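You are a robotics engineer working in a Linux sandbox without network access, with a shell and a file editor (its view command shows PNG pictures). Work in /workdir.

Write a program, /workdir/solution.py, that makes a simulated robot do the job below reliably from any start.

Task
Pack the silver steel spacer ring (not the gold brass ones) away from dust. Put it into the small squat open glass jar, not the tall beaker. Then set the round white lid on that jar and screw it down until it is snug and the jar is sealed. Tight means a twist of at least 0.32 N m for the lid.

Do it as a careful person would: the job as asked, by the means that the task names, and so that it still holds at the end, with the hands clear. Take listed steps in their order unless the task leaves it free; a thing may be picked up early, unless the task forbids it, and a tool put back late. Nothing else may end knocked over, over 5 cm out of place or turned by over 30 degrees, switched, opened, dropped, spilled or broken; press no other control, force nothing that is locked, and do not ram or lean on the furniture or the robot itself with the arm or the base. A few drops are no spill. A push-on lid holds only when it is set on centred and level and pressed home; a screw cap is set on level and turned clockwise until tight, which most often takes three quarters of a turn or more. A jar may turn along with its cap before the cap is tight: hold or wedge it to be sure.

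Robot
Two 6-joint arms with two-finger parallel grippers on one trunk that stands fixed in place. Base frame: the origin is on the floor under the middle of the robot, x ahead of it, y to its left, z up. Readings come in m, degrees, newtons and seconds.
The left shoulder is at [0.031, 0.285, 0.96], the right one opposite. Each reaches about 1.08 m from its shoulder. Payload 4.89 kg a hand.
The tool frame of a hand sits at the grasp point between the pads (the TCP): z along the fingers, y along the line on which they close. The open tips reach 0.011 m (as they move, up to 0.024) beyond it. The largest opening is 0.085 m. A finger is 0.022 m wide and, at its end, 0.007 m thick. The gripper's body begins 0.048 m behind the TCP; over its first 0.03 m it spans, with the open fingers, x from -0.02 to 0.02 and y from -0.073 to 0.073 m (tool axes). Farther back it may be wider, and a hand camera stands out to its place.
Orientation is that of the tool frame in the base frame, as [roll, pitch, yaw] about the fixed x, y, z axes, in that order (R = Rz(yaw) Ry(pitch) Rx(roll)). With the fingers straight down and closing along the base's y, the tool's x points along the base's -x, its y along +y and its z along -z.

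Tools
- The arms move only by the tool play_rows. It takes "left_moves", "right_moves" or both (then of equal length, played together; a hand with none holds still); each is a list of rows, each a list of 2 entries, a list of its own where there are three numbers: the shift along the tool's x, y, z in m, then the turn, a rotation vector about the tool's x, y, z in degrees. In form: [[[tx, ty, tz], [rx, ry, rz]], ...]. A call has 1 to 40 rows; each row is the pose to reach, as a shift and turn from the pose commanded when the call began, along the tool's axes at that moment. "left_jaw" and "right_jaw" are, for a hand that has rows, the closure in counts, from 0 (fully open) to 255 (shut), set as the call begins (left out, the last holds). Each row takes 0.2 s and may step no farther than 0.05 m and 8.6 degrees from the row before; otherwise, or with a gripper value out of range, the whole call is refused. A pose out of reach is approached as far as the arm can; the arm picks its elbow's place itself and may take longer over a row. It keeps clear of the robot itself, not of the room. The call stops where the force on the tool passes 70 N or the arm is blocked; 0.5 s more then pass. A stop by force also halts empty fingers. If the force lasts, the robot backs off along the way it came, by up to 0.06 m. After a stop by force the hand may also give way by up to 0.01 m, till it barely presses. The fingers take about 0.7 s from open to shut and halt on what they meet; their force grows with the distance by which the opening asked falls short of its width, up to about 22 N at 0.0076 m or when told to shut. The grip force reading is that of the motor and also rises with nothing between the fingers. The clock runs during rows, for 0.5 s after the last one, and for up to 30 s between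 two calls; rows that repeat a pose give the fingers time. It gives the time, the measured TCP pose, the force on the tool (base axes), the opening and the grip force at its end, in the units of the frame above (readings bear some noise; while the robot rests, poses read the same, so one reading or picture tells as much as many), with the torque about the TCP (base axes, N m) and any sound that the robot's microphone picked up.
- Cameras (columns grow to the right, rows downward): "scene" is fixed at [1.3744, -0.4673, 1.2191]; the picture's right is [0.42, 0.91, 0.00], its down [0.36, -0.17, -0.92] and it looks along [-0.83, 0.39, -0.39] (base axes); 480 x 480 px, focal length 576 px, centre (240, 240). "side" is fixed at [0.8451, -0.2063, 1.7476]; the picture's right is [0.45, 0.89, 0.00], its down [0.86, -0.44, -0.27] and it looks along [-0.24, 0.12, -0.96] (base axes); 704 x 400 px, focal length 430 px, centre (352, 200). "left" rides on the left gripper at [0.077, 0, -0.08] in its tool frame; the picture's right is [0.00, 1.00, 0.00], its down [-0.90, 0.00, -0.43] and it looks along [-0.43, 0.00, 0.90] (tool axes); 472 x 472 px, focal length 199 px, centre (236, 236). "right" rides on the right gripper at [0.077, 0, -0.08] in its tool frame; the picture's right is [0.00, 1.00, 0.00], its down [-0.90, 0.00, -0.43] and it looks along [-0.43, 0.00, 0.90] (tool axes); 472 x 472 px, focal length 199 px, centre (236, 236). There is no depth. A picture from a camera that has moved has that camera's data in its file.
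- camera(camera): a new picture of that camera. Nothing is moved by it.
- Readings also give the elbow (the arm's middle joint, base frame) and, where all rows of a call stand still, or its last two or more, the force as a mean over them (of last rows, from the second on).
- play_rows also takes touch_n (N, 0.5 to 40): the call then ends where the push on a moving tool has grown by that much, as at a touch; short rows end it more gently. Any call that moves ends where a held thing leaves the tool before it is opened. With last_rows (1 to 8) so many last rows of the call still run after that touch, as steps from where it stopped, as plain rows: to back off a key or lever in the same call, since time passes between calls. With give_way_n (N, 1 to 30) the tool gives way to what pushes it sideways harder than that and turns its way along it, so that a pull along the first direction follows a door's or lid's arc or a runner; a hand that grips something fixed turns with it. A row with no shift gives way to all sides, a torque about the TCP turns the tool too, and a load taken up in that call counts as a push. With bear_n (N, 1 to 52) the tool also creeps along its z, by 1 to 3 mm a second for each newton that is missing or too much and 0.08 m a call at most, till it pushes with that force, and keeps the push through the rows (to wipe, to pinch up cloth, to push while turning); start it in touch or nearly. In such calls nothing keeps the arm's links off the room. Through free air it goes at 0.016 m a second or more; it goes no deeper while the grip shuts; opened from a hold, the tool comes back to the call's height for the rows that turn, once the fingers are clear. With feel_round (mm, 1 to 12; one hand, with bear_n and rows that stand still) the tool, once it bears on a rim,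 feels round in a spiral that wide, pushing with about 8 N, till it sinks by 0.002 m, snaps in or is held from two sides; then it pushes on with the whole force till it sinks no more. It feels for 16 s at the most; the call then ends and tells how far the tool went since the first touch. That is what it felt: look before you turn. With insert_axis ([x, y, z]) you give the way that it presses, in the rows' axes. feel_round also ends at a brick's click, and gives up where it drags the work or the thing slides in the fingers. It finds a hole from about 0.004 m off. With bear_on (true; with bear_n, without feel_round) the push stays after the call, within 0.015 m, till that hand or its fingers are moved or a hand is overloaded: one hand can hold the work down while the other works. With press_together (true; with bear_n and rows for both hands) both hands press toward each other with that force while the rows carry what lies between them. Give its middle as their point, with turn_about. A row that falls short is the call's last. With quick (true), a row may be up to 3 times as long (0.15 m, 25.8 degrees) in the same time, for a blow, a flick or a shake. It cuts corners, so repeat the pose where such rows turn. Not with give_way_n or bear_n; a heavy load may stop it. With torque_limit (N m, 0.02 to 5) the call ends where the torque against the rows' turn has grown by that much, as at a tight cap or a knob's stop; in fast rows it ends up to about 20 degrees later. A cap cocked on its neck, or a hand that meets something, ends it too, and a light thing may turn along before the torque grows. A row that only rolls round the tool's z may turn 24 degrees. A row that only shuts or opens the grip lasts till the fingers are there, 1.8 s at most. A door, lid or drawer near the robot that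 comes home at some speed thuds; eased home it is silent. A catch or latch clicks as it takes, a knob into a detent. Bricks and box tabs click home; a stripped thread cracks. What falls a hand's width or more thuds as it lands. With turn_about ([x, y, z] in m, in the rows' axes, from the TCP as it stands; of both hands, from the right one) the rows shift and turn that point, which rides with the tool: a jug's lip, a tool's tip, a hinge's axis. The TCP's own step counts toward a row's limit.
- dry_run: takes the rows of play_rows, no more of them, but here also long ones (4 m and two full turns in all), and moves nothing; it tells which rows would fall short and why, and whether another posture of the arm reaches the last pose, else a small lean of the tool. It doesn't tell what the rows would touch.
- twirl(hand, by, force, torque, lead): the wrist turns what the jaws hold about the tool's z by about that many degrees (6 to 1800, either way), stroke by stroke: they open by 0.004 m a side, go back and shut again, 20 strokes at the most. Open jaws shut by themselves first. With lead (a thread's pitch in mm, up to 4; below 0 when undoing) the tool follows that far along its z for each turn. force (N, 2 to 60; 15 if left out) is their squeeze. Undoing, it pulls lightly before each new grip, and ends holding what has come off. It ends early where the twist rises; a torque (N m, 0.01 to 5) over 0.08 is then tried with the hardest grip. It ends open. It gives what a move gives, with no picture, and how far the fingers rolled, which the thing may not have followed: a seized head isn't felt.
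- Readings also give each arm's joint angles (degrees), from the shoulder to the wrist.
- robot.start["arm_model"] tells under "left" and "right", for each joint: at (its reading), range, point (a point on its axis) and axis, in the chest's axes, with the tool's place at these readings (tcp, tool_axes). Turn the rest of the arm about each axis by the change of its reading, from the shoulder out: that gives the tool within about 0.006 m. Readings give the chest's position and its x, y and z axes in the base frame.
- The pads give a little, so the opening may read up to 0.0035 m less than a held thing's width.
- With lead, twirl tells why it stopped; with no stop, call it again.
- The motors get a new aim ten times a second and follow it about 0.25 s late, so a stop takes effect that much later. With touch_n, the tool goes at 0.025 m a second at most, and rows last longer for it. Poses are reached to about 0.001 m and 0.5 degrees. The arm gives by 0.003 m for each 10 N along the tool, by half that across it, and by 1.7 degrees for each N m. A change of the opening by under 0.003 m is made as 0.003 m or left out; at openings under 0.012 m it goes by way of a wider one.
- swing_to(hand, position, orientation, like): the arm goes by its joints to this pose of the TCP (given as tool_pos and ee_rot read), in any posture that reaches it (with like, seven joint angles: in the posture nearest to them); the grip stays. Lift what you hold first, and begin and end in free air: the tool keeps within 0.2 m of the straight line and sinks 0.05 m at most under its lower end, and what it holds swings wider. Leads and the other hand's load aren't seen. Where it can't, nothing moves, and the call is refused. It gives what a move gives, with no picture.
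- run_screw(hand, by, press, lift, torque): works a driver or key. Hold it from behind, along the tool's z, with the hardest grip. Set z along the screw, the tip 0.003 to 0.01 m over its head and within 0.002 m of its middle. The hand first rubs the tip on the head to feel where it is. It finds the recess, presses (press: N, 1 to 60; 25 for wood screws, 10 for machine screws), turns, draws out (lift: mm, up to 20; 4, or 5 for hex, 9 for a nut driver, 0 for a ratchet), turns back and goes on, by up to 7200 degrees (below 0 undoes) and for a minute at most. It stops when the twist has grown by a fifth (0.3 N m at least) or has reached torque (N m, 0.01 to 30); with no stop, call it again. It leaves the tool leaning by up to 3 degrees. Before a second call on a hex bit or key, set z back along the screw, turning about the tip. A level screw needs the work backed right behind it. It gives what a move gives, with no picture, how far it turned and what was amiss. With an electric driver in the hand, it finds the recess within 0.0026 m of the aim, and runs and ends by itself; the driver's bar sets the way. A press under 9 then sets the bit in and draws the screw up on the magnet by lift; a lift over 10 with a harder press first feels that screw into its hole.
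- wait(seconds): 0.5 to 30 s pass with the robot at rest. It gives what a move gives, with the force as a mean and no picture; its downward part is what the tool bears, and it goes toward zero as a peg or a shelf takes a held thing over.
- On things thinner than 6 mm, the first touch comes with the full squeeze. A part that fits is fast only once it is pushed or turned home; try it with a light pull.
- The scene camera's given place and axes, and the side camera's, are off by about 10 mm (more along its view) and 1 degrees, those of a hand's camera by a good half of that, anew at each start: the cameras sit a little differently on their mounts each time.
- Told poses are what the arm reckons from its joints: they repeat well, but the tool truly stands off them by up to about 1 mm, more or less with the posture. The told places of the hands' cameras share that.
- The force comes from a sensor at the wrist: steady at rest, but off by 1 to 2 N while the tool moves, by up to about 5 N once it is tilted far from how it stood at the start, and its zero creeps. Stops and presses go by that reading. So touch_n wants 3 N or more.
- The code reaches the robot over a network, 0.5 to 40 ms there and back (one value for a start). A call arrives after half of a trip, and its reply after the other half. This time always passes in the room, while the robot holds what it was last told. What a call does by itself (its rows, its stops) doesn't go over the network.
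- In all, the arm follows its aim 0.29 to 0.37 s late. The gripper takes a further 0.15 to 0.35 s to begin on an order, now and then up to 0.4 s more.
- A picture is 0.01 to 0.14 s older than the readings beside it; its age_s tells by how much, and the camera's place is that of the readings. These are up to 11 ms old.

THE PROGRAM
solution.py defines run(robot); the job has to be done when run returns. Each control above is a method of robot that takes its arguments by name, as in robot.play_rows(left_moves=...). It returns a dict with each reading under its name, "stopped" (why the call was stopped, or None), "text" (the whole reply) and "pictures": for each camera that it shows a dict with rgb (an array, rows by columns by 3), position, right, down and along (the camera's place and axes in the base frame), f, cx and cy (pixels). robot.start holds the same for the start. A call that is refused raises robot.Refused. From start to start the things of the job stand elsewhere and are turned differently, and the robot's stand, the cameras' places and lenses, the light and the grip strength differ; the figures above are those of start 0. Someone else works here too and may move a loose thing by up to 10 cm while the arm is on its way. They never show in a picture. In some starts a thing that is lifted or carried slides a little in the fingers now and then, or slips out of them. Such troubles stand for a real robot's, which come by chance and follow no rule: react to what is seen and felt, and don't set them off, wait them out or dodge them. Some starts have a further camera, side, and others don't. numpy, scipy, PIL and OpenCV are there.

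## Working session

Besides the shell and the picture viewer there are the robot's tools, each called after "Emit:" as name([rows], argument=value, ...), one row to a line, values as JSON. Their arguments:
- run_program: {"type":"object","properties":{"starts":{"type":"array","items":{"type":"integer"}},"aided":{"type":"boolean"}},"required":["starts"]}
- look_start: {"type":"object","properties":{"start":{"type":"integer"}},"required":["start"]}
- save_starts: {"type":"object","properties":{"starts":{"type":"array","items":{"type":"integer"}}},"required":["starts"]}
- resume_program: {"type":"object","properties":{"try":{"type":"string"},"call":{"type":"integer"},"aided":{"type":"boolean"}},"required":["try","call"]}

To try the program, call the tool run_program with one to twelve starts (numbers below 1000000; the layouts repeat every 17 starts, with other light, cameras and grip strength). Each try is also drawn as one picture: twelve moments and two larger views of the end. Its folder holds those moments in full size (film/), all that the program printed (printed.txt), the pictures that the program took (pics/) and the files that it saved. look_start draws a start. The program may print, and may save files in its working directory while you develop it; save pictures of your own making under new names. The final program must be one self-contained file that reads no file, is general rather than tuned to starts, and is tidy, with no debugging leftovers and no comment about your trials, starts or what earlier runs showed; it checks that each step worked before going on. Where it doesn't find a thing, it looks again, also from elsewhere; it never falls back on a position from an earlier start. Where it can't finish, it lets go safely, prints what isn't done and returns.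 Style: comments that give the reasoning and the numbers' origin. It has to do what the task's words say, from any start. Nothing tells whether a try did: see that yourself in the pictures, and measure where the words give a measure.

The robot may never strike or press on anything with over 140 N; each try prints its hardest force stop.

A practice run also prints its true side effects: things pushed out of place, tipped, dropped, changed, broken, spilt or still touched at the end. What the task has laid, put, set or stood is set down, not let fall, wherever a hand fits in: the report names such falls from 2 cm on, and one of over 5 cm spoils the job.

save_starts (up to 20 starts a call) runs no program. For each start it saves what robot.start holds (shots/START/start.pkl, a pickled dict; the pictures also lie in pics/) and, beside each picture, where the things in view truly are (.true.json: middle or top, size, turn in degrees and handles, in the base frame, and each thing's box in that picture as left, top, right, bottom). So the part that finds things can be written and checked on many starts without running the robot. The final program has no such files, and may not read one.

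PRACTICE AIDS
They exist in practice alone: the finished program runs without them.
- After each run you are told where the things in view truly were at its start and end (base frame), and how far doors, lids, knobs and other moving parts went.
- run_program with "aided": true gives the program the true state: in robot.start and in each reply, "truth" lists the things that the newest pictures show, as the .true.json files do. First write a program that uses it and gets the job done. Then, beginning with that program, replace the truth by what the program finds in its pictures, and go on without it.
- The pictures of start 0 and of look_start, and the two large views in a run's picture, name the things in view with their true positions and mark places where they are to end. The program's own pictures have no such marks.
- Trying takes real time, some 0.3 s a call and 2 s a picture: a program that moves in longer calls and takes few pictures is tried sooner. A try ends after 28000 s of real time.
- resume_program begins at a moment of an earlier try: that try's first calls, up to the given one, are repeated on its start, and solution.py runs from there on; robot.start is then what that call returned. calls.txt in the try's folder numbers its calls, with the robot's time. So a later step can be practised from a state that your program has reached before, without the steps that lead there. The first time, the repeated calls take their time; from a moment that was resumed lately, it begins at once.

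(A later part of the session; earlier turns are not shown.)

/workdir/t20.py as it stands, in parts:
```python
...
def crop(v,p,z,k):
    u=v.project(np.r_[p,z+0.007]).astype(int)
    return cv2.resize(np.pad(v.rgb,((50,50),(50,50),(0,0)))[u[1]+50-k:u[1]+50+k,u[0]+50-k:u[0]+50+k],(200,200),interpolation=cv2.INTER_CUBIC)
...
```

```bash
cd /workdir && sed -n 821,1200p solution.py
```

```text
        ends = [(end, max(0.003, room(end, end[2]))) for end in (arm.pose, target)]
        track = [arm.pose] + between([arm.pose, np.r_[target[:2], arm.pose[2], target[3:]]], 0.02, 8)
        levels = []
        for pose in track:
            spare = min(0.015, *(own + 0.2 * np.linalg.norm(pose[:2] - end[:2]) - 0.001 for end, own in ends))
            rooms = {}
            for z in self.bench.z + np.arange(least, 0.45, 0.015):
                rooms[z] = room(pose, z)
                if rooms[z] > spare:
                    break
            levels.append(max(rooms, key=rooms.get))
        # Ramps of 45 degrees begin a step early, since the lagging arm cuts corners.
        levels[0], levels[-1] = max(levels[0], arm.pose[2] - 0.02), max(levels[-1], target[2] - 0.02)
        steps = abs(np.subtract.outer(np.arange(len(track)), np.arange(len(track))))
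        levels = (levels - 0.02 * np.maximum(steps - 1, 0)).max(1)
        if min(map(room, track, levels)) < 0.001:
            raise Hitch(f"no clear way for the {arm.name} arm")
        track = [np.r_[pose[:2], z, pose[3:]] for pose, z in zip(track, levels)]
        self.follow(arm, [self.drawn_in(arm, pose) for pose in between([arm.pose, *track, target], 0.03, 8.1)])

    def rest_pose(self, arm, avoid):
        """A place to wait: drawn in, above all that is mapped and away from the spheres `avoid`."""
        poses = [np.r_[(arm.base + reach * direction(-arm.side * outward))[:2], self.bench.z + 0.33, 0, 0, 0]
                 for outward in (0, 20, -20, 40) for reach in (0.42, 0.34)]
        return max(poses, key=lambda pose: min(0.06, self.gap(arm, pose, OPEN, avoid=avoid)))

    def fold(self, arm, flipped):
        """Refold the wrist. The hand swings wide, so it is done at the place of rest."""
        rest = self.rest_pose(arm, self.other(arm).now())
        yaw = arm.bearing(rest)
        level = np.r_[rest[:3] + 0.16 * direction(yaw), yaw + 180, 0, 70]
        self.cross(arm, rest if flipped else level, 0.23)
        arm.swing(level if flipped else rest, flipped)

    def park(self, arm, avoid):
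        if arm.flipped:
            self.fold(arm, False)
        rest = self.rest_pose(arm, avoid)
        if np.linalg.norm(arm.pose[:3] - rest[:3]) > 0.01:
            self.cross(arm, rest, 0.23)

    def travel(self, arm, target, flipped=False):
        """Take an arm to a pose anywhere, after the other one has made way.

        An empty hand keeps above the tallest things on the bench, mapped or not. A load goes no
        higher than it has to, which keeps a fall short.
        """
        spheres, other = arm.spheres(target, flipped, arm.opening), self.other(arm)
        if spheres is None:
            raise Hitch(f"out of the {arm.name} arm's reach")
        if not other.load:
            self.park(other, np.r_[spheres, arm.now()])
        if arm.flipped != flipped:
            self.fold(arm, flipped)
        self.cross(arm, target, arm.pose[2] - arm.foot()[2] + LIFT if arm.load else 0.23)

    def snap(self, arm):
        picture = self.robot.camera(camera=arm.name)["pictures"][arm.name]
        return View(picture, self.bench.mounts[arm.name], arm.opening, arm.load is not None)

    def views_from(self, arm, poses):
        views = []
        for pose in poses:
            arm.go(pose)
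            views.append(self.snap(arm))
        return views

    def digest(self, views, centre, reach):
        """Calibrate on a scan, map it, and note what in it looks like a thing of the job."""
        bench = self.bench
        if not bench.calibrate(views):
            return
        bench.chart(views, centre, np.concatenate([arm.now() for arm in self.arms]))
        for thing in self.wanted:
            for score, place in sightings(thing, views, bench.z, centre, reach, 0.0015, bench.plausible):
                if score > 0.6 * thing.sure:
                    self.hints.append((min(score / thing.sure, 1.5), thing, place))

    def look_out(self, arm, pose):
        """Find the bench's level from a pose, and map what a roll of the hand there shows."""
        bench = self.bench
        arm.jaws(OPEN)
        # Parallel views give distances whatever the camera's mount; two unequal baselines rule
        # out a match with the neighbouring hole.
        views = self.views_from(arm, [shifted(pose, (0, -arm.side * y, 0)) for y in (0.07, 0.05, 0)])
        if bench.z is None:
            bench.guess_level(views[1], views[::2])
        if bench.z is not None and bench.calibrate(views):
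            views = self.views_from(arm, [spun(pose, angle) for angle in range(-105, 106, 35)])
            self.digest(views, pose[:3] + 0.2 * direction(pose[3]), 0.55)

    def survey(self):
        """A first look from where the hands start, which is known to be free: ahead, else outward."""
        starts = [arm.pose[:3] + 0.04 * UP for arm in self.arms]
        for outward in (0, 45):
            for arm, start in zip(self.arms, starts):
                with suppress(Hitch):              # one hand's view is enough to begin with
                    self.look_out(arm, np.r_[start, -arm.side * outward, 0, -25])
                arm.move(np.r_[start, 0, 0, 0])
            if self.bench.views:
                return
        raise Stuck("no bench in view")

    def scan(self, place):
        """Look at a place from all round, by rolling the hand about an axis that points at it."""
        self.scanned.append(place)
        self.hints = [hint for hint in self.hints if np.linalg.norm(hint[2] - place) > 0.06]
        arms = [arm for arm in self.arms if arm.load] or sorted(self.arms, key=lambda arm: arm.span(place))
        for arm, height, tilt in product(arms, (0.23, 0.28, 0.33), (0, 10, 20, 30, 40)):
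            yaw = arm.bearing(place)
            eye = np.r_[place, self.bench.z + height] - height * np.tan(np.radians(tilt)) * direction(yaw)
            poses = [spun(np.r_[eye, yaw, 0, -tilt], angle) for angle in range(-140, 141, 35)]
            if all(self.gap(arm, pose, OPEN, load=arm.load) > 0.015 for pose in poses):
                if not arm.load:
                    arm.jaws(OPEN)
                poses = poses[::-1] if arm.pose[3] > yaw else poses
                self.travel(arm, poses[0])
                views = self.views_from(arm, poses)
                self.digest(views, place, 0.42)
                return views
        return None

    def unexplored(self):
        """The unscanned part of the bench that is nearest to the lost or the known things, or None."""
        bench = self.bench
        cells = bench.grid.place(np.argwhere(bench.inland[::5, ::5] > 0.07) * 5)
        cells = cells[cdist(cells, [arm.base[:2] for arm in self.arms]).min(1) < 1.0]
        if self.scanned:
            cells = cells[cdist(cells, self.scanned).min(1) > 0.2]
        known = list(bench.places.values()) or [arm.pose[:2] for arm in self.arms]
        middle = np.mean(known, 0) if self.lost_at is None else self.lost_at
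        return cells[np.linalg.norm(cells - middle, axis=1).argmin()] if len(cells) else None

    def search(self, forms, place):
        """Scan a place, and enter the first of a thing's forms that is clearly seen near it."""
        views, bench = self.scan(place), self.bench
        near = [hint for hint in self.hints if hint[1] in forms and np.linalg.norm(hint[2] - place) <= 0.06]
        self.hints = [hint for hint in self.hints if not any(hint is entry for entry in near)]
        for _, thing, hinted in sorted(near, key=lambda hint: (forms.index(hint[1]), -hint[0])):
            for score, spot in sightings(thing, views, bench.z, hinted, 0.01, 0.00075)[:1]:
                if score > thing.sure:
                    bench.put(thing, spot)
                    self.hints = [hint for hint in self.hints if hint[1] not in forms]
                    return

    def locate(self, thing):
        """The form in which a thing is on the map. If it is not, scan likely places, then new ground."""
        forms, attempt = forms_of(thing), 0
        while not any(form in self.bench.places for form in forms):
            hints = [hint for hint in self.hints if hint[1] in forms]
            # A sure sighting in the usual form goes before all in the other.
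            promise, _, place = max(hints, key=lambda hint: (hint[1] is forms[0] and hint[0] > 1, hint[0]),
                                    default=(0, None, None))
            if promise < 0.85 and (place is None or attempt % 2) and self.unexplored() is not None:
                place = self.unexplored()
            attempt += 1
            if place is None or attempt > 14:
                raise Stuck(f"the {thing.name} was not found")
            self.search(forms, place)
        return next(form for form in forms if form in self.bench.places)

    def find(self, thing):
        return self.bench.places[self.locate(thing)]

    def forget(self, thing, place):
        """A thing is not where it was thought to be; the search for it begins at this place."""
        self.bench.places.pop(thing, None)
        self.hints = [hint for hint in self.hints if hint[1] not in forms_of(thing)]
        self.lost_at, self.scanned = np.array(place[:2]), []
        self.hints.append((2.0, forms_of(thing)[0], self.lost_at))

    def viewpoint(self, arm, pose, thing, flipped):
        """A pose near the given one from which the camera has a clear view of a thing, or None.

        A view is the more exact the nearer and the steeper it is. A hand with a load may look
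        from beside the jar, without lifting the load any higher.
        """
        top = np.r_[self.bench.places[thing], self.bench.z + thing.edges[0][1]]
        # The picture begins 25 degrees outside the tool's axis. The mask's last rows lie 25 and
        # 31 degrees inside it, and its gap reaches to 62.
        limit = 24 if arm.load else 60 if arm.opening == OPEN else 30
        lowest = LIFT - LID_SEAT if arm.load else 0.08 if flipped else 0.035
        avoid, choices = self.other(arm).now() if self.other(arm).load else None, []
        for rise in np.arange(lowest, 0.25, 0.015):
            for back in (0, 0.025, 0.05, 0.075):
                eye = shifted(above(pose, rise), back * direction(pose[3]))
                ray = top - eye[:3] - axes(eye) @ CAMERA
                length, (aside, _, ahead) = np.linalg.norm(ray), axes(eye).T @ ray
                middle, half = np.degrees([np.arctan2(-aside, ahead), (thing.radius + 0.003) / length])
                if half - 24 < middle < limit - half:
                    choices.append((length ** 3 / ray[2] ** 2 + back / 2, rise, eye, ray))
        choices.sort(key=lambda choice: choice[0])
        for spare, (_, rise, eye, ray) in product((0.015, 0.005), choices):
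            cone = np.array([[*(top - part * ray), 0.004 + 0.6 * thing.radius * (1 - part)]
                             for part in np.linspace(0.05, 0.9, 40)])
            room = [self.gap(arm, place, arm.opening, flipped, arm.load, avoid=avoid)
                    for place in (eye, above(pose, max(rise, 0.02)))]
            if self.bench.gaps(cone, thing).min() > 0 and room[0] > spare and room[1] > 0:
                return eye
        return None

    def sight(self, arm, pose, thing, flipped=False):
        """Go above a pose, with a last look at the thing there. Returns the pose as that look
        corrects it, or None if the thing has gone. The level hand's look is too flat to correct by,
        and the standing spacer has no edge to go by."""
        place, eye = self.bench.places[thing], self.viewpoint(arm, pose, thing, flipped)
        self.travel(arm, above(pose, 0.055) if eye is None else eye, flipped)
        if eye is not None:
            seen = sightings(thing, [self.snap(arm)], self.bench.z, place, 0.008, 0.0005)
            if not seen or seen[0][0] < 0.65 * thing.sure:
                # If a scan has found it again where a look missed it, the look is at fault.
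                if self.missed_at is None or np.linalg.norm(self.missed_at - place) > 0.005:
                    self.missed_at = place
                    self.forget(thing, place)
                    return None
            elif not flipped and thing is not ON_EDGE:
                # Scan and look are each good to 1 or 2 mm; where they agree, their mean is best.
                # Where not, the thing has shifted, or a flat look at the clear jar has erred.
                shift = seen[0][1] - place
                shift *= 0.5 if np.linalg.norm(shift) < 0.004 else 0 if thing is JAR else 1
                self.bench.put(thing, place + shift)
                pose = shifted(pose, np.r_[shift, 0])
            over = above(pose, max(eye[2] - pose[2], 0.02))
            self.follow(arm, between([arm.pose, np.r_[eye[:2], over[2], eye[3:]], over], 0.02, 8))
        return pose

    def back_off(self, arm, rise):
        """Leave along the line of approach."""
        arm.go(*(self.drawn_in(arm, above(arm.pose, part)) for part in (0.015, (0.015 + rise) / 2, rise)), step=0.02)

    def is_free(self, spot):
        """Whether all else is at least 6 cm from a place, which leaves room for the fingers."""
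        return self.bench.gaps(np.array([[*spot, self.bench.z + 0.01, 0]]), CAPPED)[0] > 0.06

    def free_spots(self, near):
        """Bare places for a thing, 2 cm apart and 4.5 cm from the bench's edge, the nearest first."""
        spots = self.bench.grid.place(np.argwhere(self.bench.inland[::5, ::5] > 0.045) * 5)
        return filter(self.is_free, spots[np.argsort(np.linalg.norm(spots - near[:2], axis=1))[:1500]])


# ----------------------------------------------------------------------------------------- job

class Job(Workplace):
    """The steps of the task, each of which checks its own result."""

    PLAY = 0.011           # the jaws open this much wider than a thing to go round it
    HOLD_HEIGHT = 0.021    # of the pads that hold the jar; its wall is straight up to 3 cm
    STROKE = 70            # the turn of the lid in one grip; more would bring the hands together

    def __init__(self, robot):
        super().__init__(robot)
        self.lid_fell_by_jar = False
        self.jar_home = None                       # where the jar was first seen, and is to end

    def pinch(self, thing, place, yaw, tilt, height=0.0):
        """The pose for a thing at a place with its foot at a height, pinched at the fingertips.

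        A tilted hand holds it near the pads' lower corner, where they reach farthest down.
        """
        pose = np.r_[np.zeros(3), yaw, 0, -tilt]
        frame, tip = axes(pose), fingertip(2 * thing.radius)
        pose[:2] = place - (frame @ (0.008 * np.clip(tilt / 35, -1, 1), 0, tip))[:2]
        pose[2] = self.bench.z + height + thing.grip - (frame @ (0.011 * np.sign(tilt), 0, tip))[2]
        return pose

    def best_pinch(self, arm, thing, place, tilt, height, without, wish=None):
        """The pinch with most room along its line of approach: (room up to 15 mm, pose).

        Of equals, the yaw nearest to the wish is taken, or else to the middle of the wrist's range.
        """
        best, middle = (-1, None), arm.bearing(place) - 9 * arm.side
        wish = middle if wish is None else wish
        for yaw in sorted(middle + np.arange(-165, 166, 5), key=lambda yaw: abs(wrap(yaw - wish))):
            pose = self.pinch(thing, place, yaw, tilt, height)
            room = 0.015
            for rise in (0, 0.08, 0.015, 0.035, 0.055):
                if room > best[0] + 0.0005:
                    room = min(room, self.gap(arm, above(pose, rise), 2 * thing.radius + self.PLAY, without=without))
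            if room > best[0] + 0.0005:
                best = room, pose
        return best

    def plan_carry(self, thing, target, height, least=-0.003):
        """The arm and pinch for taking a thing to a place with the least room given, or None; the
        map is about 3 mm too fat. The hand keeps its tilt on the way, so that the thing stays
        level; 10 degrees of tilt are worth 1.5 mm of room."""
        place, best, plan = self.bench.places[thing], least - 0.006, None
        for tilt in (0, 10, 20, -10, 25, 30, -20, 40, -30, -40):
            for arm in sorted(self.arms, key=lambda arm: max(arm.span(place), arm.span(target))):
                if 0.015 - 0.00015 * abs(tilt) > best:
                    room, pose = self.best_pinch(arm, thing, place, tilt, 0, thing)
                    if room > least:
                        room = min(room, self.best_pinch(arm, thing, target, tilt, height, JAR if height else thing)[0])
                    if room > least and room - 0.00015 * abs(tilt) > best:
                        best, plan = room - 0.00015 * abs(tilt), (arm, pose)
        return plan

    def grasp(self, arm, thing, pose):
        """Pinch a thing on the bench. Beside a flat one the open tips first touch the bench, which
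        shows that they stand on either side of it and tells their height."""
        bench, width = self.bench, 2 * thing.radius
        arm.jaws(width + self.PLAY)
        pose = self.sight(arm, pose, thing)
        if pose is None:
            raise Hitch(f"the {thing.name} has been moved")
        place, slack = bench.places[thing], 0.003 if bench.felt else 0.007
        bench.was_bare |= bench.bare & (bench.heights == 0)
        if thing is ON_EDGE:
            bench.tried = np.r_[bench.tried, [place]]
        self.forget(thing, place)
        if thing is CAPPED:
            error = None if arm.move(above(pose, 0.015), pose, step=0.005, touch_n=5) else 0
        elif arm.move(above(pose, 0.015), step=0.005, touch_n=5):
            error = None
        else:
            drop = thing.grip + (fingertip(width) - fingertip(arm.opening)) * -axes(pose)[2, 2]
            error = arm.feel_down(shifted(pose, -drop * UP), slack)
        if error is None or error > slack:
            bench.note_touch(arm.now())
            raise Hitch(f"the fingers did not come down beside the {thing.name}")
        bench.clear_bumps()
        arm.go(shifted(pose, error * UP), step=0.004)
        arm.jaws(0)
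        if not arm.grips(thing):
            raise Hitch(f"the jaws missed the {thing.name}")
        arm.take_up(thing, np.r_[place, bench.z + error])
        if not bench.felt:
            bench.felt_at(bench.z + error)

    def pick(self, arm, thing, pose):
        self.grasp(arm, thing, pose)
        self.back_off(arm, LIFT)

    def pose_for_load(self, arm, place, height):
        """The pose that stands the load level at a height over a place. The jar is approached
        camera first; what is set down on the bench is turned as little as may be."""
        thing, foot, tilt, _ = arm.load
        wish = heading(arm.pose[:2] - place) if height else arm.pose[3]
        pose = self.best_pinch(arm, thing, place, tilt, height, JAR if height else None, wish)[1]
        if pose is None:
            raise Hitch(f"the {arm.name} hand cannot bring the {thing.name} there")
        return np.r_[np.r_[place, self.bench.z + height] - axes(pose) @ foot, pose[3:]]

    def check_load(self, arm):
        if not arm.has_load():
            raise Hitch(f"the {arm.load.thing.name} slipped out")

    def release(self, arm, rise):
        arm.jaws(OPEN if arm.flipped else 2 * arm.load.thing.radius + self.PLAY)
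        arm.load = None
        self.back_off(arm, rise)

    def set_down(self, arm, spot):
        """Stand the load on the bench; the jaws open only once it bears there."""
        thing = arm.load.thing
        pose = self.pose_for_load(arm, spot, 0)
        self.travel(arm, shifted(pose, LIFT * UP))
        if arm.feel_down(pose, 0.004) is None:
            arm.feel_down(shifted(pose, -0.012 * UP), 0.006)
        self.check_load(arm)
        self.bench.put(thing, arm.foot()[:2])
        self.release(arm, 0.07)

    def carry(self, thing, spot):
        """Move a thing to another place on the bench; False if no arm can."""
        plan = self.plan_carry(thing, spot, 0)
        if plan:
            self.pick(plan[0], thing, plan[1])
            self.set_down(plan[0], spot)
        return plan is not None

    def bring_over_jar(self, thing, height):
        """Fetch a thing and hold it 15 mm above the pose that puts its foot at a height on the
        jar's axis. Returns the arm and that pose."""
        plan = self.plan_carry(thing, self.find(JAR), height)
        if plan is None:
            self.relay(thing)
            # Map and hand together may be drawn 15 mm too fat; the last resort is to feel for room.
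            plan = self.plan_carry(thing, self.find(JAR), height, -0.015)
```

```bash
cd /workdir && sed -n 1201,1581p solution.py
```

```text
        if plan is None:
            self.bench.clear_bumps()
            self.forget(thing, self.find(thing))
            raise Hitch(f"no way to take the {thing.name} to the jar")
        arm = plan[0]
        self.pick(arm, thing, plan[1])
        for _ in range(3):
            pose = self.sight(arm, self.pose_for_load(arm, self.find(JAR), height), JAR)
            self.check_load(arm)
            if pose is not None:
                arm.go(above(pose, 0.015), step=0.005, touch_n=5)
                return arm, pose
        raise Hitch("the jar is not where it was seen")

    def relay(self, thing):
        """No arm reaches both a thing and the jar: set it down where the jar's arm can take it."""
        place, jar = self.bench.places[thing], self.bench.places[JAR]
        spots = [spot for spot in self.free_spots((place + jar) / 2)
                 if max(arm.span(spot) for arm in self.arms) < 0.95][:40:8]
        any(self.carry(thing, spot) for spot in spots)

    def look_into_jar(self):
        """Scan the jar afresh and tell its filling."""
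        if JAR in self.bench.places:
            self.forget(JAR, self.bench.places[JAR])
        return self.bench.filling(self.find(JAR))

    def pack(self):
        """Put the spacer in the jar. The fingers are too wide for its mouth, so they go down to
        the rim, with the spacer already in the neck, and open there."""
        bench, filling = self.bench, self.look_into_jar()
        if self.jar_home is None:
            self.jar_home = bench.places[JAR]
        # A spacer that has slipped out may have fallen in by itself.
        if filling < 100 and np.linalg.norm(self.find(SPACER) - bench.places[JAR]) > JAR.radius:
            spacer = self.locate(SPACER)
            arm, pose = self.bring_over_jar(spacer, JAR.height - spacer.grip)
            # Shut on the spacer's flat faces, the fingers would fit the mouth and feel no rim.
            error = arm.feel_down(pose, 0.006) if arm.width > 0.02 else 0
            self.check_load(arm)
            if error is None or error > 0.003:
                self.back_off(arm, 0.04)
                raise Hitch("the spacer did not enter the jar's mouth")
            arm.go(shifted(pose, (max(error, 0) + 0.001) * UP), step=0.004)
            self.release(arm, 0.05)
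            if self.look_into_jar() < -100:
                self.forget(SPACER, pose)
                raise Hitch("the spacer is not in the jar")
        bench.places.pop(SPACER, None)

    def quarter_turns(self, place, yaw):
        """The poses for turning the lid over at a place, for each of the two quarter turns.

        The hand pitches from 35 degrees, camera down, to -55. The lid's corners swing on a radius
        of 23 mm, so its middle goes up to 28 mm. In between, the lid stands on its edge.
        """
        middle = np.r_[place, self.bench.z + LID.height / 2]
        first, last = self.pinch(LID, place, yaw, 35), self.pinch(LID, place, yaw, -55)
        raised, standing = (0.028 - LID.height / 2) * UP, (LID.radius - LID.height / 2) * UP
        up = [shifted(pitched(first, -angle, middle), raised) for angle in np.linspace(0, 90, 16)]
        down = [shifted(pitched(last, angle, middle), raised) for angle in np.linspace(90, 0, 16)]
        return ([first, *up, shifted(up[-1], standing - raised)],
                [shifted(down[0], standing - raised), *down, last])

    def turn_over(self):
        """Turn an upturned lid, on the nearest spot that has room for the swinging hand."""
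        place = self.bench.places[UPTURNED]
        for spot in chain([place], islice(self.free_spots(place), 0, 600, 5)):
            for arm in sorted(self.arms, key=lambda arm: arm.span(spot)):
                for angle in sorted(range(-150, 151, 15), key=lambda angle: abs(abs(angle) - 90)):
                    first, second = self.quarter_turns(spot, arm.bearing(spot) + angle)
                    poses = [first[-1], above(first[0], 0.08), second[-1], above(second[-1], 0.07), *first[::2]]
                    if (all(self.gap(arm, pose, OPEN, without=UPTURNED) > 0.008 for pose in poses)
                            and (spot is place or self.carry(UPTURNED, spot))):
                        self.grasp(arm, UPTURNED, first[0])
                        shift = arm.pose[:3] - first[0][:3]
                        return self.roll_lid(arm, *([shifted(pose, shift) for pose in way] for way in (first, second)))
        raise Stuck("no room to turn the lid over")

    def roll_lid(self, arm, first, second):
        """Carry out the quarter turns. The open fingers stay on both sides of the standing lid."""
        for way in first, second:
            if way is second:
                arm.go(*(shifted(pose, way[0][:3] - way[1][:3]) for pose in way[-2:0:-1]))
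                arm.jaws(0)
                if not arm.grips(LID):
                    raise Hitch("the lid fell over")
            arm.go(*way[1:-1], step=0.01)
            arm.feel_down(way[-1], 0.003)
            arm.jaws(2 * LID.radius + self.PLAY)
            arm.load = None
        self.back_off(arm, 0.07)

    def lid_lies_seated(self):
        """The lid slipped out beside the jar: feel with shut fingers whether it lies on the mouth.

        True if it fell right onto the thread. Lying there in any other way, it is taken off.
        """
        jar, bench = self.bench.places[JAR], self.bench
        choices = [(*self.best_pinch(arm, LID, jar, tilt, JAR.height, JAR), arm)
                   for tilt in (0, 10, 20, 30) for arm in self.arms]
        _, pose, arm = max(choices, key=lambda choice: round(choice[0], 3))
        if pose is None:
            return False
        arm.jaws(0)
        self.travel(arm, above(pose, 0.045))
        # Shut tips reach 2 mm farther, so in this pose they would be 1 mm above the jar's rim.
        touched = arm.move(shifted(pose, 0.045 * UP), shifted(pose, -0.006 * UP), step=0.0015, touch_n=4)
        top = arm.pose[2] - pose[2] + JAR.height + 0.001
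        self.back_off(arm, 0.04)
        self.lid_fell_by_jar = False
        if not touched or abs(top - CAPPED.height) < 0.002:
            return bool(touched)
        arm.jaws(0.07)
        arm.move(above(pose, 0.015), pose, step=0.004, touch_n=5)
        arm.jaws(0)
        if arm.width > 0.008:
            arm.take_up(LID, np.r_[jar, bench.z + JAR.height - 0.012])     # it may hang that far in
            self.back_off(arm, 0.035)
        raise Hitch("the lid lay askew on the jar")

    def seat(self, arm, pose):
        """Lower the lid until it sinks past the jar's rim onto the thread; tells whether it did.

        It may have slid up or down in the fingers, so the rim is first felt with the lid 1 cm off
        centre. It has under a millimetre of play. Rubbed over the rim it would drag the light jar
        along, so it hops over a honeycomb of points, farthest along the pads, where the jaws have
        not centred it.
        """
        rim, aside = JAR.height - LID_SEAT, 0.01 * direction(pose[3])
        arm.go(shifted(arm.pose, aside))
        slide = arm.feel_down(shifted(pose, aside + rim * UP), 0.012)
        self.check_load(arm)
        if slide is None:
            return False
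        comb = sorted((0.0012 * (i + j / 2) + 0.00104j * j for i in range(-6, 7) for j in range(-3, 4)),
                      key=lambda hop: np.hypot(hop.real, 1.4 * hop.imag))
        # The arm's own error is as large as the play, so the likeliest points get a second try.
        for hop in comb[:11] + comb[:35]:
            spot = shifted(pose, abs(hop) * direction(pose[3] + np.angle(hop, deg=True)) + slide * UP)
            arm.go(shifted(arm.pose, 0.002 * UP), shifted(spot, (rim + 0.002) * UP))
            error = arm.feel_down(spot, rim)
            self.check_load(arm)
            if error is None or error < rim / 2:
                return error is not None
        return self.has_caught(arm, np.r_[pose[:2], arm.pose[2], pose[3:]])

    def has_caught(self, arm, pose):
        """Whether the thread took the lid unnoticed, as it can after a slide in the fingers.

        The lid has come to rest in this pose. Clear of the jar (48 mm, the sum of their radii), a
        free lid can sink lower, while a jar that hangs from it meets the bench at the same level.
        """
        beside = max((shifted(pose, way * direction(pose[3])) for way in (0.055, -0.055)),
                     key=lambda place: self.gap(arm, place, arm.opening, load=arm.load))
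        arm.go(above(arm.pose, 0.015), above(beside, 0.015), step=0.005, touch_n=6)
        touched = arm.feel_down(beside, 0.003) is not None
        arm.go(above(beside, 0.015), above(pose, 0.015), step=0.01)
        return touched and arm.feel_down(pose, 0.003) is not None

    def cover(self):
        """Set the lid on the jar."""
        bench, self.wanted = self.bench, [LID, UPTURNED, JAR]
        if not (self.lid_fell_by_jar and self.lid_lies_seated()):
            if self.locate(LID) is UPTURNED:
                self.turn_over()
                if self.locate(LID) is UPTURNED:
                    raise Hitch("the lid still lies open side up")
            arm, pose = self.bring_over_jar(LID, LID_SEAT)
            if not self.seat(arm, pose):
                self.back_off(arm, 0.04)
                raise Hitch("the lid did not settle on the jar")
            self.release(arm, 0.06)
        self.wanted = [CAPPED, JAR]
        bench.put(CAPPED, bench.places.pop(JAR))

    def stroke_start(self, top, holder, hold, place):
        """The pose in which the upper hand begins a stroke, or None. Its camera keeps to the far
        side from the holding hand, whose own camera stands up beside the jar."""
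        height = self.bench.z + LID_SEAT + LID.grip + fingertip(2 * LID.radius)
        avoid = holder.spheres(hold, True, 2 * JAR.radius)
        for offset in (0, 12, -12, 24, -24):
            middle = top.bearing(place) + wrap(hold[3] + offset - top.bearing(place))
            poses = [np.r_[place, height + rise, middle + part * self.STROKE, 0, 0]
                     for rise in (0, 0.06) for part in (0.5, 0, -0.5)]
            if all(self.gap(top, pose, 2 * LID.radius + self.PLAY, without=CAPPED, avoid=avoid) > 0.002
                   for pose in poses):
                return poses[0]
        return None

    def plan_hands(self, place, tilt):
        """For the jar at a place: the holding arm, its pose and the other hand's, or None.

        The holding hand has its camera on top and its tips 5 mm beyond the jar's axis. Tilted
        by 70 degrees, its fingers stay below the lid and its body above the bench.
        """
        for top in sorted(self.arms, key=lambda arm: arm.span(place)):
            holder = self.other(top)
            for angle in sorted(range(-70, 71, 10), key=abs):
                hold = np.r_[place, self.bench.z + self.HOLD_HEIGHT, holder.bearing(place) + 180 + angle, 0, tilt]
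                hold = shifted(hold, -0.015 * axes(hold)[:, 2])
                if all(self.gap(holder, shifted(hold, rise * UP), OPEN, True, without=CAPPED) > 0.008
                       for rise in (0, 0.04, 0.08)):
                    start = self.stroke_start(top, holder, hold, place)
                    if start is not None:
                        return holder, hold, start
        return None

    def inner_spots(self, jar):
        """Free places at which the jar is 2 cm within the reach of both hands."""
        for spot in self.free_spots(jar):
            spans = sorted(arm.span(spot) for arm in self.arms)
            if spans[0] < 0.9 and spans[1] < 1.0:
                yield spot

    def edge_spots(self):
        """Free places 2 to 4.5 cm from the bench's edge, within the arms' reach of 1.08 m; the
        nearest and farthest in come first. That part of the edge is scanned beforehand."""
        for scanned in False, True:
            inland = cv2.GaussianBlur(self.bench.inland, (0, 0), 8)        # the edge is straight
            cells = (inland > 0.02) & (inland < 0.045)
            spots = self.bench.grid.place(np.argwhere(cells))
            far = cdist(spots, [arm.base[:2] for arm in self.arms]).max(1)
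            order = np.argsort(far - 2 * inland[cells])
            if not scanned:
                self.scan(spots[order[0]])
        yield from filter(self.is_free, spots[order[far[order] < 1.08]])

    def bring_jar_between_hands(self):
        """Plan the two hands' poses; where both cannot reach the jar, first carry it to where they can.

        A level hand reaches 6 cm farther than a tilted one, but fits only at the bench's edge.
        """
        jar = self.find(CAPPED)
        plan = self.plan_hands(jar, 70) or self.plan_hands(jar, 95)
        if plan:
            return plan
        for spots, tilt in (self.inner_spots(jar), 70), (self.edge_spots(), 95):
            for spot in islice(spots, 1000):
                plan = self.plan_hands(spot, tilt)
                if plan and self.carry(CAPPED, spot):
                    return plan
        raise Hitch("no way to bring both hands to the jar")

    def screw(self, top, start):
        """Turn the lid clockwise, stroke by stroke, until the wrist feels the twist aimed for.

        The hand sinks with the thread. It goes fast while the lid runs freely (0.04 N m), then in
        steps of 4 degrees, about 0.08 N m each, reading the twist at rest after each step.
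        """
        zero, stroke, turned, seated_at, peak = top.twist, self.STROKE, 0.0, np.inf, 0.0

        def is_over():
            # Far past the seat with no more twist, the jar or the lid turns in the fingers.
            return peak >= SNUG or turned > seated_at + 100

        for _ in range(14):
            top.jaws(0)
            while not is_over() and top.pose[3] > start[3] - stroke + 2:
                if not top.grips(LID):
                    raise Hitch("the upper hand does not hold the lid")
                before, free = top.pose[3], seated_at == np.inf
                angle = min(before - start[3] + stroke, stroke if free else 4)
                angles = np.linspace(0, angle, int(angle / 6) + 2)[1:]
                rows = [[[0, 0, PITCH * part / 360], [0, 0, part]] for part in np.r_[angles, angle]]
                stopped = top.play(rows, torque_limit=0.12 if free else 0.5)
                turned += before - top.pose[3]
                peak = max(peak, top.twist - zero)
                if free and (stopped or peak > 0.12):
                    seated_at = turned
                if not stopped and before - top.pose[3] < angle - 2.5:     # the arm can turn no farther
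                    break
            top.jaws(2 * LID.radius + self.PLAY)
            if top.twist - zero > 0.12:
                # A twist that outlasts the grip is not the lid's: the hand has met something.
                stroke, seated_at, peak = start[3] - top.pose[3] - 20, np.inf, 0.0
            if is_over():
                break
            top.go(shifted(start, -min(PITCH * turned / 360, 0.003) * UP))
        return turned, peak

    def seal(self):
        """Hold the jar, which would otherwise turn with its lid, and screw the lid down."""
        bench = self.bench
        if self.locate(CAPPED) is JAR:             # the lid has not stayed on
            self.cover()
        holder, hold, start = self.bring_jar_between_hands()
        top = self.other(holder)
        holder.jaws(OPEN)
        hold = self.sight(holder, hold, CAPPED, flipped=True)
        if hold is None:
            raise Hitch("the jar has been moved")
        jar = bench.places[CAPPED]
        blocked = holder.move(hold, step=0.005, touch_n=6)
        if not blocked:
            holder.jaws(0)
        if blocked or not holder.grips(CAPPED):
            self.forget(CAPPED, jar)
            raise Hitch("the holding hand missed the jar")
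        holder.take_up(CAPPED, np.r_[jar, bench.z])
        bench.put(CAPPED, holder.foot()[:2])

        top.jaws(OPEN)
        start = self.sight(top, np.r_[bench.places[CAPPED], start[2:]], CAPPED)
        if start is None:
            raise Hitch("the lid is not seen on the jar")
        top.jaws(2 * LID.radius + self.PLAY)
        top.go(start, step=0.005, touch_n=5)
        turned, peak = self.screw(top, start)
        if peak < 1.15 * TIGHT:
            raise Hitch(f"the lid took only {peak:.2f} N m")
        self.wanted = [CAPPED]
        print(f"The spacer is in the jar; the lid was turned {turned:.0f} degrees, to {peak:.2f} N m.")

    def put_back(self):
        """Return the jar if it has come off its place by more than half the 5 cm allowed."""
        if np.linalg.norm(self.find(CAPPED) - self.jar_home) > 0.025 and not self.carry(CAPPED, self.jar_home):
            self.forget(CAPPED, self.find(CAPPED))
            raise Hitch("no way to take the jar to its place")

    def let_go(self):
        """Leave both hands empty and lifted; whatever they still carry is set down first."""
        for arm in sorted(self.arms, key=lambda arm: arm.flipped):
            if arm.load and not arm.has_load():
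                self.forget(arm.load.thing, arm.foot())
                if arm.load.thing is LID and JAR in self.bench.places:
                    self.lid_fell_by_jar = np.linalg.norm(arm.foot()[:2] - self.bench.places[JAR]) < 0.07
                arm.load = None
            if arm.load and arm.flipped:
                self.park(self.other(arm), arm.now())
                self.release(arm, 0.09)
            elif arm.load:
                thing, _, tilt, _ = arm.load
                spots = (spot for spot in self.free_spots(arm.pose)
                         if self.best_pinch(arm, thing, spot, tilt, 0, None)[0] > 0.01)
                spot = next(spots, None)
                if spot is None:
                    raise Stuck(f"no room to set the {thing.name} down")
                self.set_down(arm, spot)
                self.forget(thing, spot)           # whatever went wrong may have upset it
            else:
                if arm.shut:
                    arm.jaws(OPEN if arm.flipped else min(OPEN, max(arm.width, 0.02) + self.PLAY))
                if arm.pose[2] < self.bench.z + 0.1:
                    self.back_off(arm, self.bench.z + 0.13 - arm.pose[2])

    def insist(self, step):
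        """Do a step; after a hitch, put things in order and begin it again."""
        for attempt in range(12):
            try:
                self.let_go()
                if attempt and JAR in self.bench.places and not self.lid_fell_by_jar:
                    self.forget(JAR, self.bench.places[JAR])       # it may be what was in the way
                return step()
            except (Hitch, self.robot.Refused) as hitch:
                print(f"Once more: {hitch}")
        raise Stuck("twelve attempts failed")

    def withdraw(self):
        """Empty the hands and take them away from the bench."""
        try:
            if self.bench.z is not None:
                self.let_go()
                for arm in self.arms:
                    self.park(arm, self.other(arm).now())
        except Exception as trouble:
            print(f"The hands stay where they are: {trouble}")


def run(robot):
    job = Job(robot)
    steps = [("putting the spacer in the jar", job.pack), ("setting the lid on", job.cover),
             ("screwing the lid tight", job.seal), ("putting the jar back", job.put_back)]
    try:
        job.survey()
        while steps:
            job.insist(steps[0][1])
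            steps.pop(0)
    except Exception as trouble:                   # whatever it was, the hands must still let go
        print(f"Stopped: {trouble}. Not done: {', '.join(name for name, _ in steps)}.")
    job.withdraw()
```

Emit:
run_program(starts=[152,153,154,155,156,157,158,159,160,161,162,163], aided=false)

```text
start 152: the program ran to its end; ended at 591 s after 286 calls; force stops 0; side effects: none; picture: runs/043_start152/film.png
truly, at the start (base frame, m): steel spacer middle [0.826, 0.079, 0.765], turned -123.0 degrees; crystal jar middle [0.898, 0.129, 0.786], turned 49.0 degrees
truly, at the end (base frame, m): steel spacer middle [0.899, 0.128, 0.769], turned -3.0 degrees; crystal jar middle [0.899, 0.129, 0.786], turned 50.0 degrees
truly, parts that move: upper mirror knob turns from 0 (shut) to 120 (open) degrees: 0 at the start, 0 to 0 on the way, 0 at the end; lower mirror knob turns from 0 (shut) to 120 (open) degrees: 0 at the start, 0 to 0 on the way, 0 at the end
The spacer is in the jar; the lid was turned 262 degrees, to 0.48 N m.

start 153: the program ran to its end; ended at 466 s after 217 calls; force stops 0; side effects: none; picture: runs/043_start153/film.png
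truly, at the start (base frame, m): steel spacer middle [0.814, -0.4, 0.765], turned 159.0 degrees; crystal jar middle [0.73, 0.132, 0.786], turned -114.0 degrees
truly, at the end (base frame, m): steel spacer middle [0.73, 0.134, 0.769], turned 68.0 degrees; crystal jar middle [0.731, 0.134, 0.786], turned -124.0 degrees
truly, parts that move: waveplate lever turns from 0 (shut) to 46 (open) degrees: -0 at the start, -0 to -0 on the way, -0 at the end; upper mirror knob turns from 0 (shut) to 120 (open) degrees: 0 at the start, 0 to 0 on the way, 0 at the end; lower mirror knob turns from 0 (shut) to 120 (open) degrees: 0 at the start, 0 to 0 on the way, 0 at the end; filter wheel turns from 0 (shut) to 270 (open) degrees: 0 at the start, 0 to 0 on the way, 0 at the end; beam shutter slides from 0 (shut) to 25 (open) mm: 0 at the start, 0 to 0 on the way, 0 at the end
The spacer is in the jar; the lid was turned 273 degrees, to 0.49 N m.

start 154: the program ran to its end; ended at 788 s after 391 calls; force stops 0; side effects: none; picture: runs/043_start154/film.png
truly, at the start (base frame, m): steel spacer middle [0.81, 0.083, 0.765], turned 175.0 degrees; crystal jar middle [0.895, 0.172, 0.786], turned -150.0 degrees; upper mirror knob middle [1.067, -0.182, 0.862], turned to 0.0 degrees (shut 0.0, open 120.0); lid middle [0.95, -0.02, 0.766], turned -90.0 degrees
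truly, at the end (base frame, m): steel spacer middle [0.895, 0.174, 0.769], turned 59.0 degrees; crystal jar middle [0.896, 0.173, 0.786], turned -157.0 degrees
truly, parts that move: upper mirror knob turns from 0 (shut) to 120 (open) degrees: 0 at the start, 0 to 0 on the way, 0 at the end; lower mirror knob turns from 0 (shut) to 120 (open) degrees: 0 at the start, 0 to 0 on the way, 0 at the end
Once more: the steel spacer has been moved
Once more: the left arm stopped short (stopped in row 6 (left hand): the held thing left the tool; the commanded pose is now the measured one)
Once more: the left arm stopped short (stopped in row 5 (left hand): the held thing left the tool; the commanded pose is now the measured one)
The spacer is in the jar; the lid was turned 270 degrees, to 0.50 N m.

start 155: the program ran to its end; ended at 475 s after 219 calls; force stops 0; side effects: none; picture: runs/043_start155/film.png
truly, at the start (base frame, m): steel spacer middle [0.752, -0.091, 0.765], turned 114.0 degrees; crystal jar middle [0.801, 0.032, 0.786], turned 120.0 degrees; lid middle [1.035, 0.485, 0.943], turned -90.0 degrees
truly, at the end (base frame, m): steel spacer middle [0.802, 0.033, 0.769], turned 8.0 degrees; crystal jar middle [0.801, 0.033, 0.786], turned 107.0 degrees
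truly, parts that move: upper mirror knob turns from 0 (shut) to 120 (open) degrees: 0 at the start, 0 to 0 on the way, 0 at the end; lower mirror knob turns from 0 (shut) to 120 (open) degrees: 0 at the start, 0 to 0 on the way, 0 at the end; waveplate lever turns from 0 (shut) to 46 (open) degrees: -0 at the start, -0 to -0 on the way, -0 at the end; curing box drawer slides from 0 (shut) to 135 (open) mm: 0 at the start, 0 to 0 on the way, 0 at the end
The spacer is in the jar; the lid was turned 278 degrees, to 0.56 N m.

start 156: the program ran to its end; ended at 644 s after 299 calls; force stops 0; side effects: none; picture: runs/043_start156/film.png
truly, at the start (base frame, m): steel spacer middle [0.802, -0.276, 0.765], turned 43.0 degrees; crystal jar middle [0.924, -0.121, 0.786], turned 81.0 degrees
truly, at the end (base frame, m): steel spacer middle [0.925, -0.12, 0.769], turned -82.0 degrees; crystal jar middle [0.925, -0.121, 0.786], turned 69.0 degrees
truly, parts that move: upper mirror knob turns from 0 (shut) to 120 (open) degrees: 0 at the start, 0 to 0 on the way, 0 at the end; lower mirror knob turns from 0 (shut) to 120 (open) degrees: 0 at the start, 0 to 0 on the way, 0 at the end; waveplate lever turns from 0 (shut) to 46 (open) degrees: -0 at the start, -0 to -0 on the way, -0 at the end; filter wheel turns from 0 (shut) to 270 (open) degrees: 0 at the start, 0 to 0 on the way, 0 at the end; beam shutter slides from 0 (shut) to 25 (open) mm: 0 at the start, 0 to 0 on the way, 0 at the end
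Once more: the right arm stopped short (stopped in row 7 (right hand): the held thing left the tool; the commanded pose is now the measured one)
The spacer is in the jar; the lid was turned 275 degrees, to 0.52 N m.

start 157: the program ran to its end; ended at 632 s after 280 calls; force stops 0; side effects: none; picture: runs/043_start157/film.png
truly, at the start (base frame, m): steel spacer middle [0.78, -0.084, 0.765], turned -83.0 degrees; crystal jar middle [0.81, 0.025, 0.786], turned 100.0 degrees
truly, at the end (base frame, m): steel spacer middle [0.809, 0.024, 0.769], turned 161.0 degrees; crystal jar middle [0.81, 0.024, 0.786], turned 100.0 degrees
truly, parts that move: upper mirror knob turns from 0 (shut) to 120 (open) degrees: 0 at the start, 0 to 0 on the way, 0 at the end; lower mirror knob turns from 0 (shut) to 120 (open) degrees: 0 at the start, 0 to 0 on the way, 0 at the end; waveplate lever turns from 0 (shut) to 46 (open) degrees: -0 at the start, -0 to -0 on the way, -0 at the end
Once more: the steel spacer has been moved
The spacer is in the jar; the lid was turned 263 degrees, to 0.51 N m.

start 158: the program ran to its end; ended at 617 s after 284 calls; force stops 0; side effects: none; picture: runs/043_start158/film.png
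truly, at the start (base frame, m): steel spacer middle [0.588, -0.1, 0.765], turned -19.0 degrees; crystal jar middle [0.246, 0.15, 0.786], turned 131.0 degrees; lid middle [0.535, 0.585, 0.943], turned -90.0 degrees; upper mirror knob middle [0.517, -0.032, 0.862], turned to 0.0 degrees (shut 0.0, open 120.0); waveplate lever middle [0.564, -0.228, 0.854], turned to -0.0 degrees (shut 0.0, open 46.0); lab beaker middle [0.535, 0.49, 0.807], turned -90.0 degrees; deionised water bottle middle [0.535, 0.585, 0.854], turned -90.0 degrees; thumbscrew middle [0.508, 0.333, 0.775], turned -90.0 degrees; lower mirror knob middle [0.541, -0.008, 0.828], turned to 0.0 degrees (shut 0.0, open 120.0); wiping sponge middle [0.61, 0.335, 0.776]; thumbscrew middle [0.532, 0.31, 0.775], turned -90.0 degrees; screw tray middle [0.52, 0.3, 0.771], turned -90.0 degrees; thumbscrew middle [0.508, 0.287, 0.775], turned -90.0 degrees; acrylic cleaner dish middle [0.621, 0.463, 0.772], turned -90.0 degrees; pump line valve knob middle [0.732, 0.415, 0.819], turned to 0.0 degrees (shut 0.0, open 90.0); thumbscrew middle [0.532, 0.264, 0.775], turned -90.0 degrees
truly, at the end (base frame, m): steel spacer middle [0.247, 0.151, 0.769], turned -131.0 degrees; crystal jar middle [0.248, 0.15, 0.786], turned 129.0 degrees; lid middle [0.535, 0.585, 0.943], turned -90.0 degrees; beam shutter middle [0.56, -0.492, 0.865], slid to 0.0 (shut 0.0, open 0.025); filter wheel middle [0.584, -0.418, 0.845], turned to 0.0 degrees (shut 0.0, open 270.0); lab beaker middle [0.535, 0.49, 0.807], turned -90.0 degrees; deionised water bottle middle [0.535, 0.585, 0.854], turned -90.0 degrees; waveplate lever middle [0.564, -0.228, 0.854], turned to -0.0 degrees (shut 0.0, open 46.0); thumbscrew middle [0.508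, 0.333, 0.775], turned -90.0 degrees; hex key middle [0.485, -0.34, 0.762], turned -90.0 degrees; thumbscrew middle [0.532, 0.31, 0.775], turned -90.0 degrees; thumbscrew middle [0.508, 0.287, 0.775], turned -90.0 degrees; screw tray middle [0.52, 0.3, 0.771], turned -90.0 degrees; beam block on its post middle [0.72, -0.41, 0.825], turned 0.0 degrees; wiping sponge middle [0.61, 0.335, 0.776]; acrylic cleaner dish middle [0.621, 0.463, 0.772], turned -90.0 degrees
truly, parts that move: upper mirror knob turns from 0 (shut) to 120 (open) degrees: 0 at the start, 0 to 0 on the way, 0 at the end; waveplate lever turns from 0 (shut) to 46 (open) degrees: -0 at the start, -0 to -0 on the way, -0 at the end; lower mirror knob turns from 0 (shut) to 120 (open) degrees: 0 at the start, 0 to 0 on the way, 0 at the end; pump line valve knob turns from 0 (shut) to 90 (open) degrees: 0 at the start, 0 to 0 on the way, 0 at the end; vent valve knob turns from 0 (shut) to 90 (open) degrees: 0 at the start, 0 to 0 on the way, 0 at the end; pump button slides from 0 (shut) to 4 (open) mm: -0 at the start, -0 to -0 on the way, -0 at the end; beam shutter slides from 0 (shut) to 25 (open) mm: 0 at the start, 0 to 0 on the way, 0 at the end; filter wheel turns from 0 (shut) to 270 (open) degrees: 0 at the start, 0 to 0 on the way, 0 at the end
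The spacer is in the jar; the lid was turned 264 degrees, to 0.56 N m.

start 159: the program ran to its end; ended at 618 s after 283 calls; force stops 0; side effects: none; picture: runs/043_start159/film.png
truly, at the start (base frame, m): steel spacer middle [0.969, -0.378, 0.765], turned 160.0 degrees; crystal jar middle [0.807, 0.077, 0.786], turned -142.0 degrees; upper mirror knob middle [1.067, -0.232, 0.862], turned to 0.0 degrees (shut 0.0, open 120.0)
truly, at the end (base frame, m): steel spacer middle [0.806, 0.078, 0.769], turned 106.0 degrees; crystal jar middle [0.807, 0.078, 0.786], turned -142.0 degrees
truly, parts that move: upper mirror knob turns from 0 (shut) to 120 (open) degrees: 0 at the start, 0 to 0 on the way, 0 at the end; waveplate lever turns from 0 (shut) to 46 (open) degrees: -0 at the start, -0 to -0 on the way, -0 at the end; lower mirror knob turns from 0 (shut) to 120 (open) degrees: 0 at the start, 0 to 0 on the way, 0 at the end; filter wheel turns from 0 (shut) to 270 (open) degrees: 0 at the start, 0 to 0 on the way, 0 at the end; beam shutter slides from 0 (shut) to 25 (open) mm: 0 at the start, 0 to 0 on the way, 0 at the end
Once more: the steel spacer has been moved
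The spacer is in the jar; the lid was turned 263 degrees, to 0.50 N m.

start 160: the program ran to its end; ended at 592 s after 259 calls; force stops 0; side effects: none; picture: runs/043_start160/film.png
truly, at the start (base frame, m): steel spacer middle [0.795, -0.254, 0.765], turned -78.0 degrees; crystal jar middle [0.815, 0.098, 0.786], turned 19.0 degrees
truly, at the end (base frame, m): steel spacer middle [0.816, 0.097, 0.769], turned -111.0 degrees; crystal jar middle [0.816, 0.098, 0.786], turned 19.0 degrees
truly, parts that move: upper mirror knob turns from 0 (shut) to 120 (open) degrees: 0 at the start, 0 to 0 on the way, 0 at the end; lower mirror knob turns from 0 (shut) to 120 (open) degrees: 0 at the start, 0 to 0 on the way, 0 at the end; waveplate lever turns from 0 (shut) to 46 (open) degrees: -0 at the start, -0 to -0 on the way, -0 at the end; pump button slides from 0 (shut) to 4 (open) mm: -0 at the start, -0 to -0 on the way, -0 at the end
Once more: the jaws missed the steel spacer
The spacer is in the jar; the lid was turned 262 degrees, to 0.48 N m.

start 161: the program ran to its end; ended at 898 s after 427 calls; force stops 0; side effects: none; picture: runs/043_start161/film.png
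truly, at the start (base frame, m): steel spacer middle [0.961, 0.631, 0.765], turned -15.0 degrees; crystal jar middle [0.594, 0.59, 0.786], turned 158.0 degrees; lid middle [0.721, 0.693, 0.766], turned -45.0 degrees
truly, at the end (base frame, m): steel spacer middle [0.599, 0.598, 0.769], turned -55.0 degrees; crystal jar middle [0.594, 0.59, 0.786], turned 153.0 degrees; lid middle [0.594, 0.59, 0.81], turned 57.0 degrees
truly, parts that move: upper mirror knob turns from 0 (shut) to 120 (open) degrees: 0 at the start, 0 to 0 on the way, 0 at the end; lower mirror knob turns from 0 (shut) to 120 (open) degrees: 0 at the start, 0 to 0 on the way, 0 at the end; waveplate lever turns from 0 (shut) to 46 (open) degrees: -0 at the start, -0 to -0 on the way, -0 at the end; filter wheel turns from 0 (shut) to 270 (open) degrees: 0 at the start, 0 to 0 on the way, 0 at the end; beam shutter slides from 0 (shut) to 25 (open) mm: 0 at the start, 0 to 0 on the way, 0 at the end
Once more: the left arm stopped short (stopped in row 5 (left hand): the held thing left the tool; the commanded pose is now the measured one)
Once more: the left arm stopped short (stopped in row 4 (left hand): the held thing left the tool; the commanded pose is now the measured one)
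Once more: the left arm stopped short (stopped in row 8 (left hand): the held thing left the tool; the commanded pose is now the measured one)
The spacer is in the jar; the lid was turned 267 degrees, to 0.54 N m.

start 162: the program ran to its end; ended at 462 s after 212 calls; force stops 0; side effects: none; picture: runs/043_start162/film.png
truly, at the start (base frame, m): steel spacer middle [0.907, -0.165, 0.765], turned 14.0 degrees; crystal jar middle [0.791, 0.223, 0.786], turned -9.0 degrees
truly, at the end (base frame, m): steel spacer middle [0.793, 0.224, 0.769], turned 5.0 degrees; crystal jar middle [0.792, 0.224, 0.786], turned -9.0 degrees
truly, parts that move: upper mirror knob turns from 0 (shut) to 120 (open) degrees: 0 at the start, 0 to 0 on the way, 0 at the end; lower mirror knob turns from 0 (shut) to 120 (open) degrees: 0 at the start, 0 to 0 on the way, 0 at the end; waveplate lever turns from 0 (shut) to 46 (open) degrees: -0 at the start, -0 to -0 on the way, -0 at the end
The spacer is in the jar; the lid was turned 263 degrees, to 0.53 N m.

start 163: the program ran to its end; ended at 625 s after 292 calls; force stops 0; side effects: none; picture: runs/043_start163/film.png
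truly, at the start (base frame, m): steel spacer middle [0.929, -0.075, 0.765], turned -118.0 degrees; crystal jar middle [0.798, 0.199, 0.786], turned -177.0 degrees
truly, at the end (base frame, m): steel spacer middle [0.797, 0.2, 0.769], turned 162.0 degrees; crystal jar middle [0.797, 0.2, 0.786], turned 175.0 degrees
truly, parts that move: upper mirror knob turns from 0 (shut) to 120 (open) degrees: 0 at the start, 0 to 0 on the way, 0 at the end; lower mirror knob turns from 0 (shut) to 120 (open) degrees: 0 at the start, 0 to 0 on the way, 0 at the end; waveplate lever turns from 0 (shut) to 46 (open) degrees: -0 at the start, -0 to -0 on the way, -0 at the end
Once more: the jaws missed the steel spacer
The spacer is in the jar; the lid was turned 271 degrees, to 0.52 N m.
```

```bash
cd /workdir && md5sum solution.py runs/043_start152/solution.py runs/042_start140/solution.py
python3 - <<'E'
from PIL import Image, ImageDraw
import glob
W=Image.new('RGB',(1600,1200))
for i,s in enumerate(range(152,164)):
    p=sorted(glob.glob(f'runs/043_start{s}/film/*'))[-1]
    im=Image.open(p).convert('RGB').crop((120,0,520,400))
    ImageDraw.Draw(im).text((4,4),str(s),fill=(255,255,0))
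    W.paste(im,((i%4)*400,(i//4)*400))
W.save('/tmp/end043.png')
E
for s in 154 156 161; do echo == $s; ls runs/043_start$s; head -3 runs/043_start$s/calls.txt; grep -v 'play_rows$\|camera$\|swing_to$' runs/043_start$s/calls.txt | head; done
```

```text
61d95517f119893b86cf30823c927222  solution.py
61d95517f119893b86cf30823c927222  runs/043_start152/solution.py
61d95517f119893b86cf30823c927222  runs/042_start140/solution.py
== 154
calls.txt
film
film.png
pics
printed.txt
solution.py
1 1.4 s play_rows
2 3.2 s play_rows
3 3.2 s camera
== 156
calls.txt
film
film.png
pics
printed.txt
solution.py
1 1.6 s play_rows
2 3.5 s play_rows
3 3.5 s camera
== 161
calls.txt
film
film.png
pics
printed.txt
solution.py
1 1.5 s play_rows
2 3.4 s play_rows
3 3.4 s camera
```

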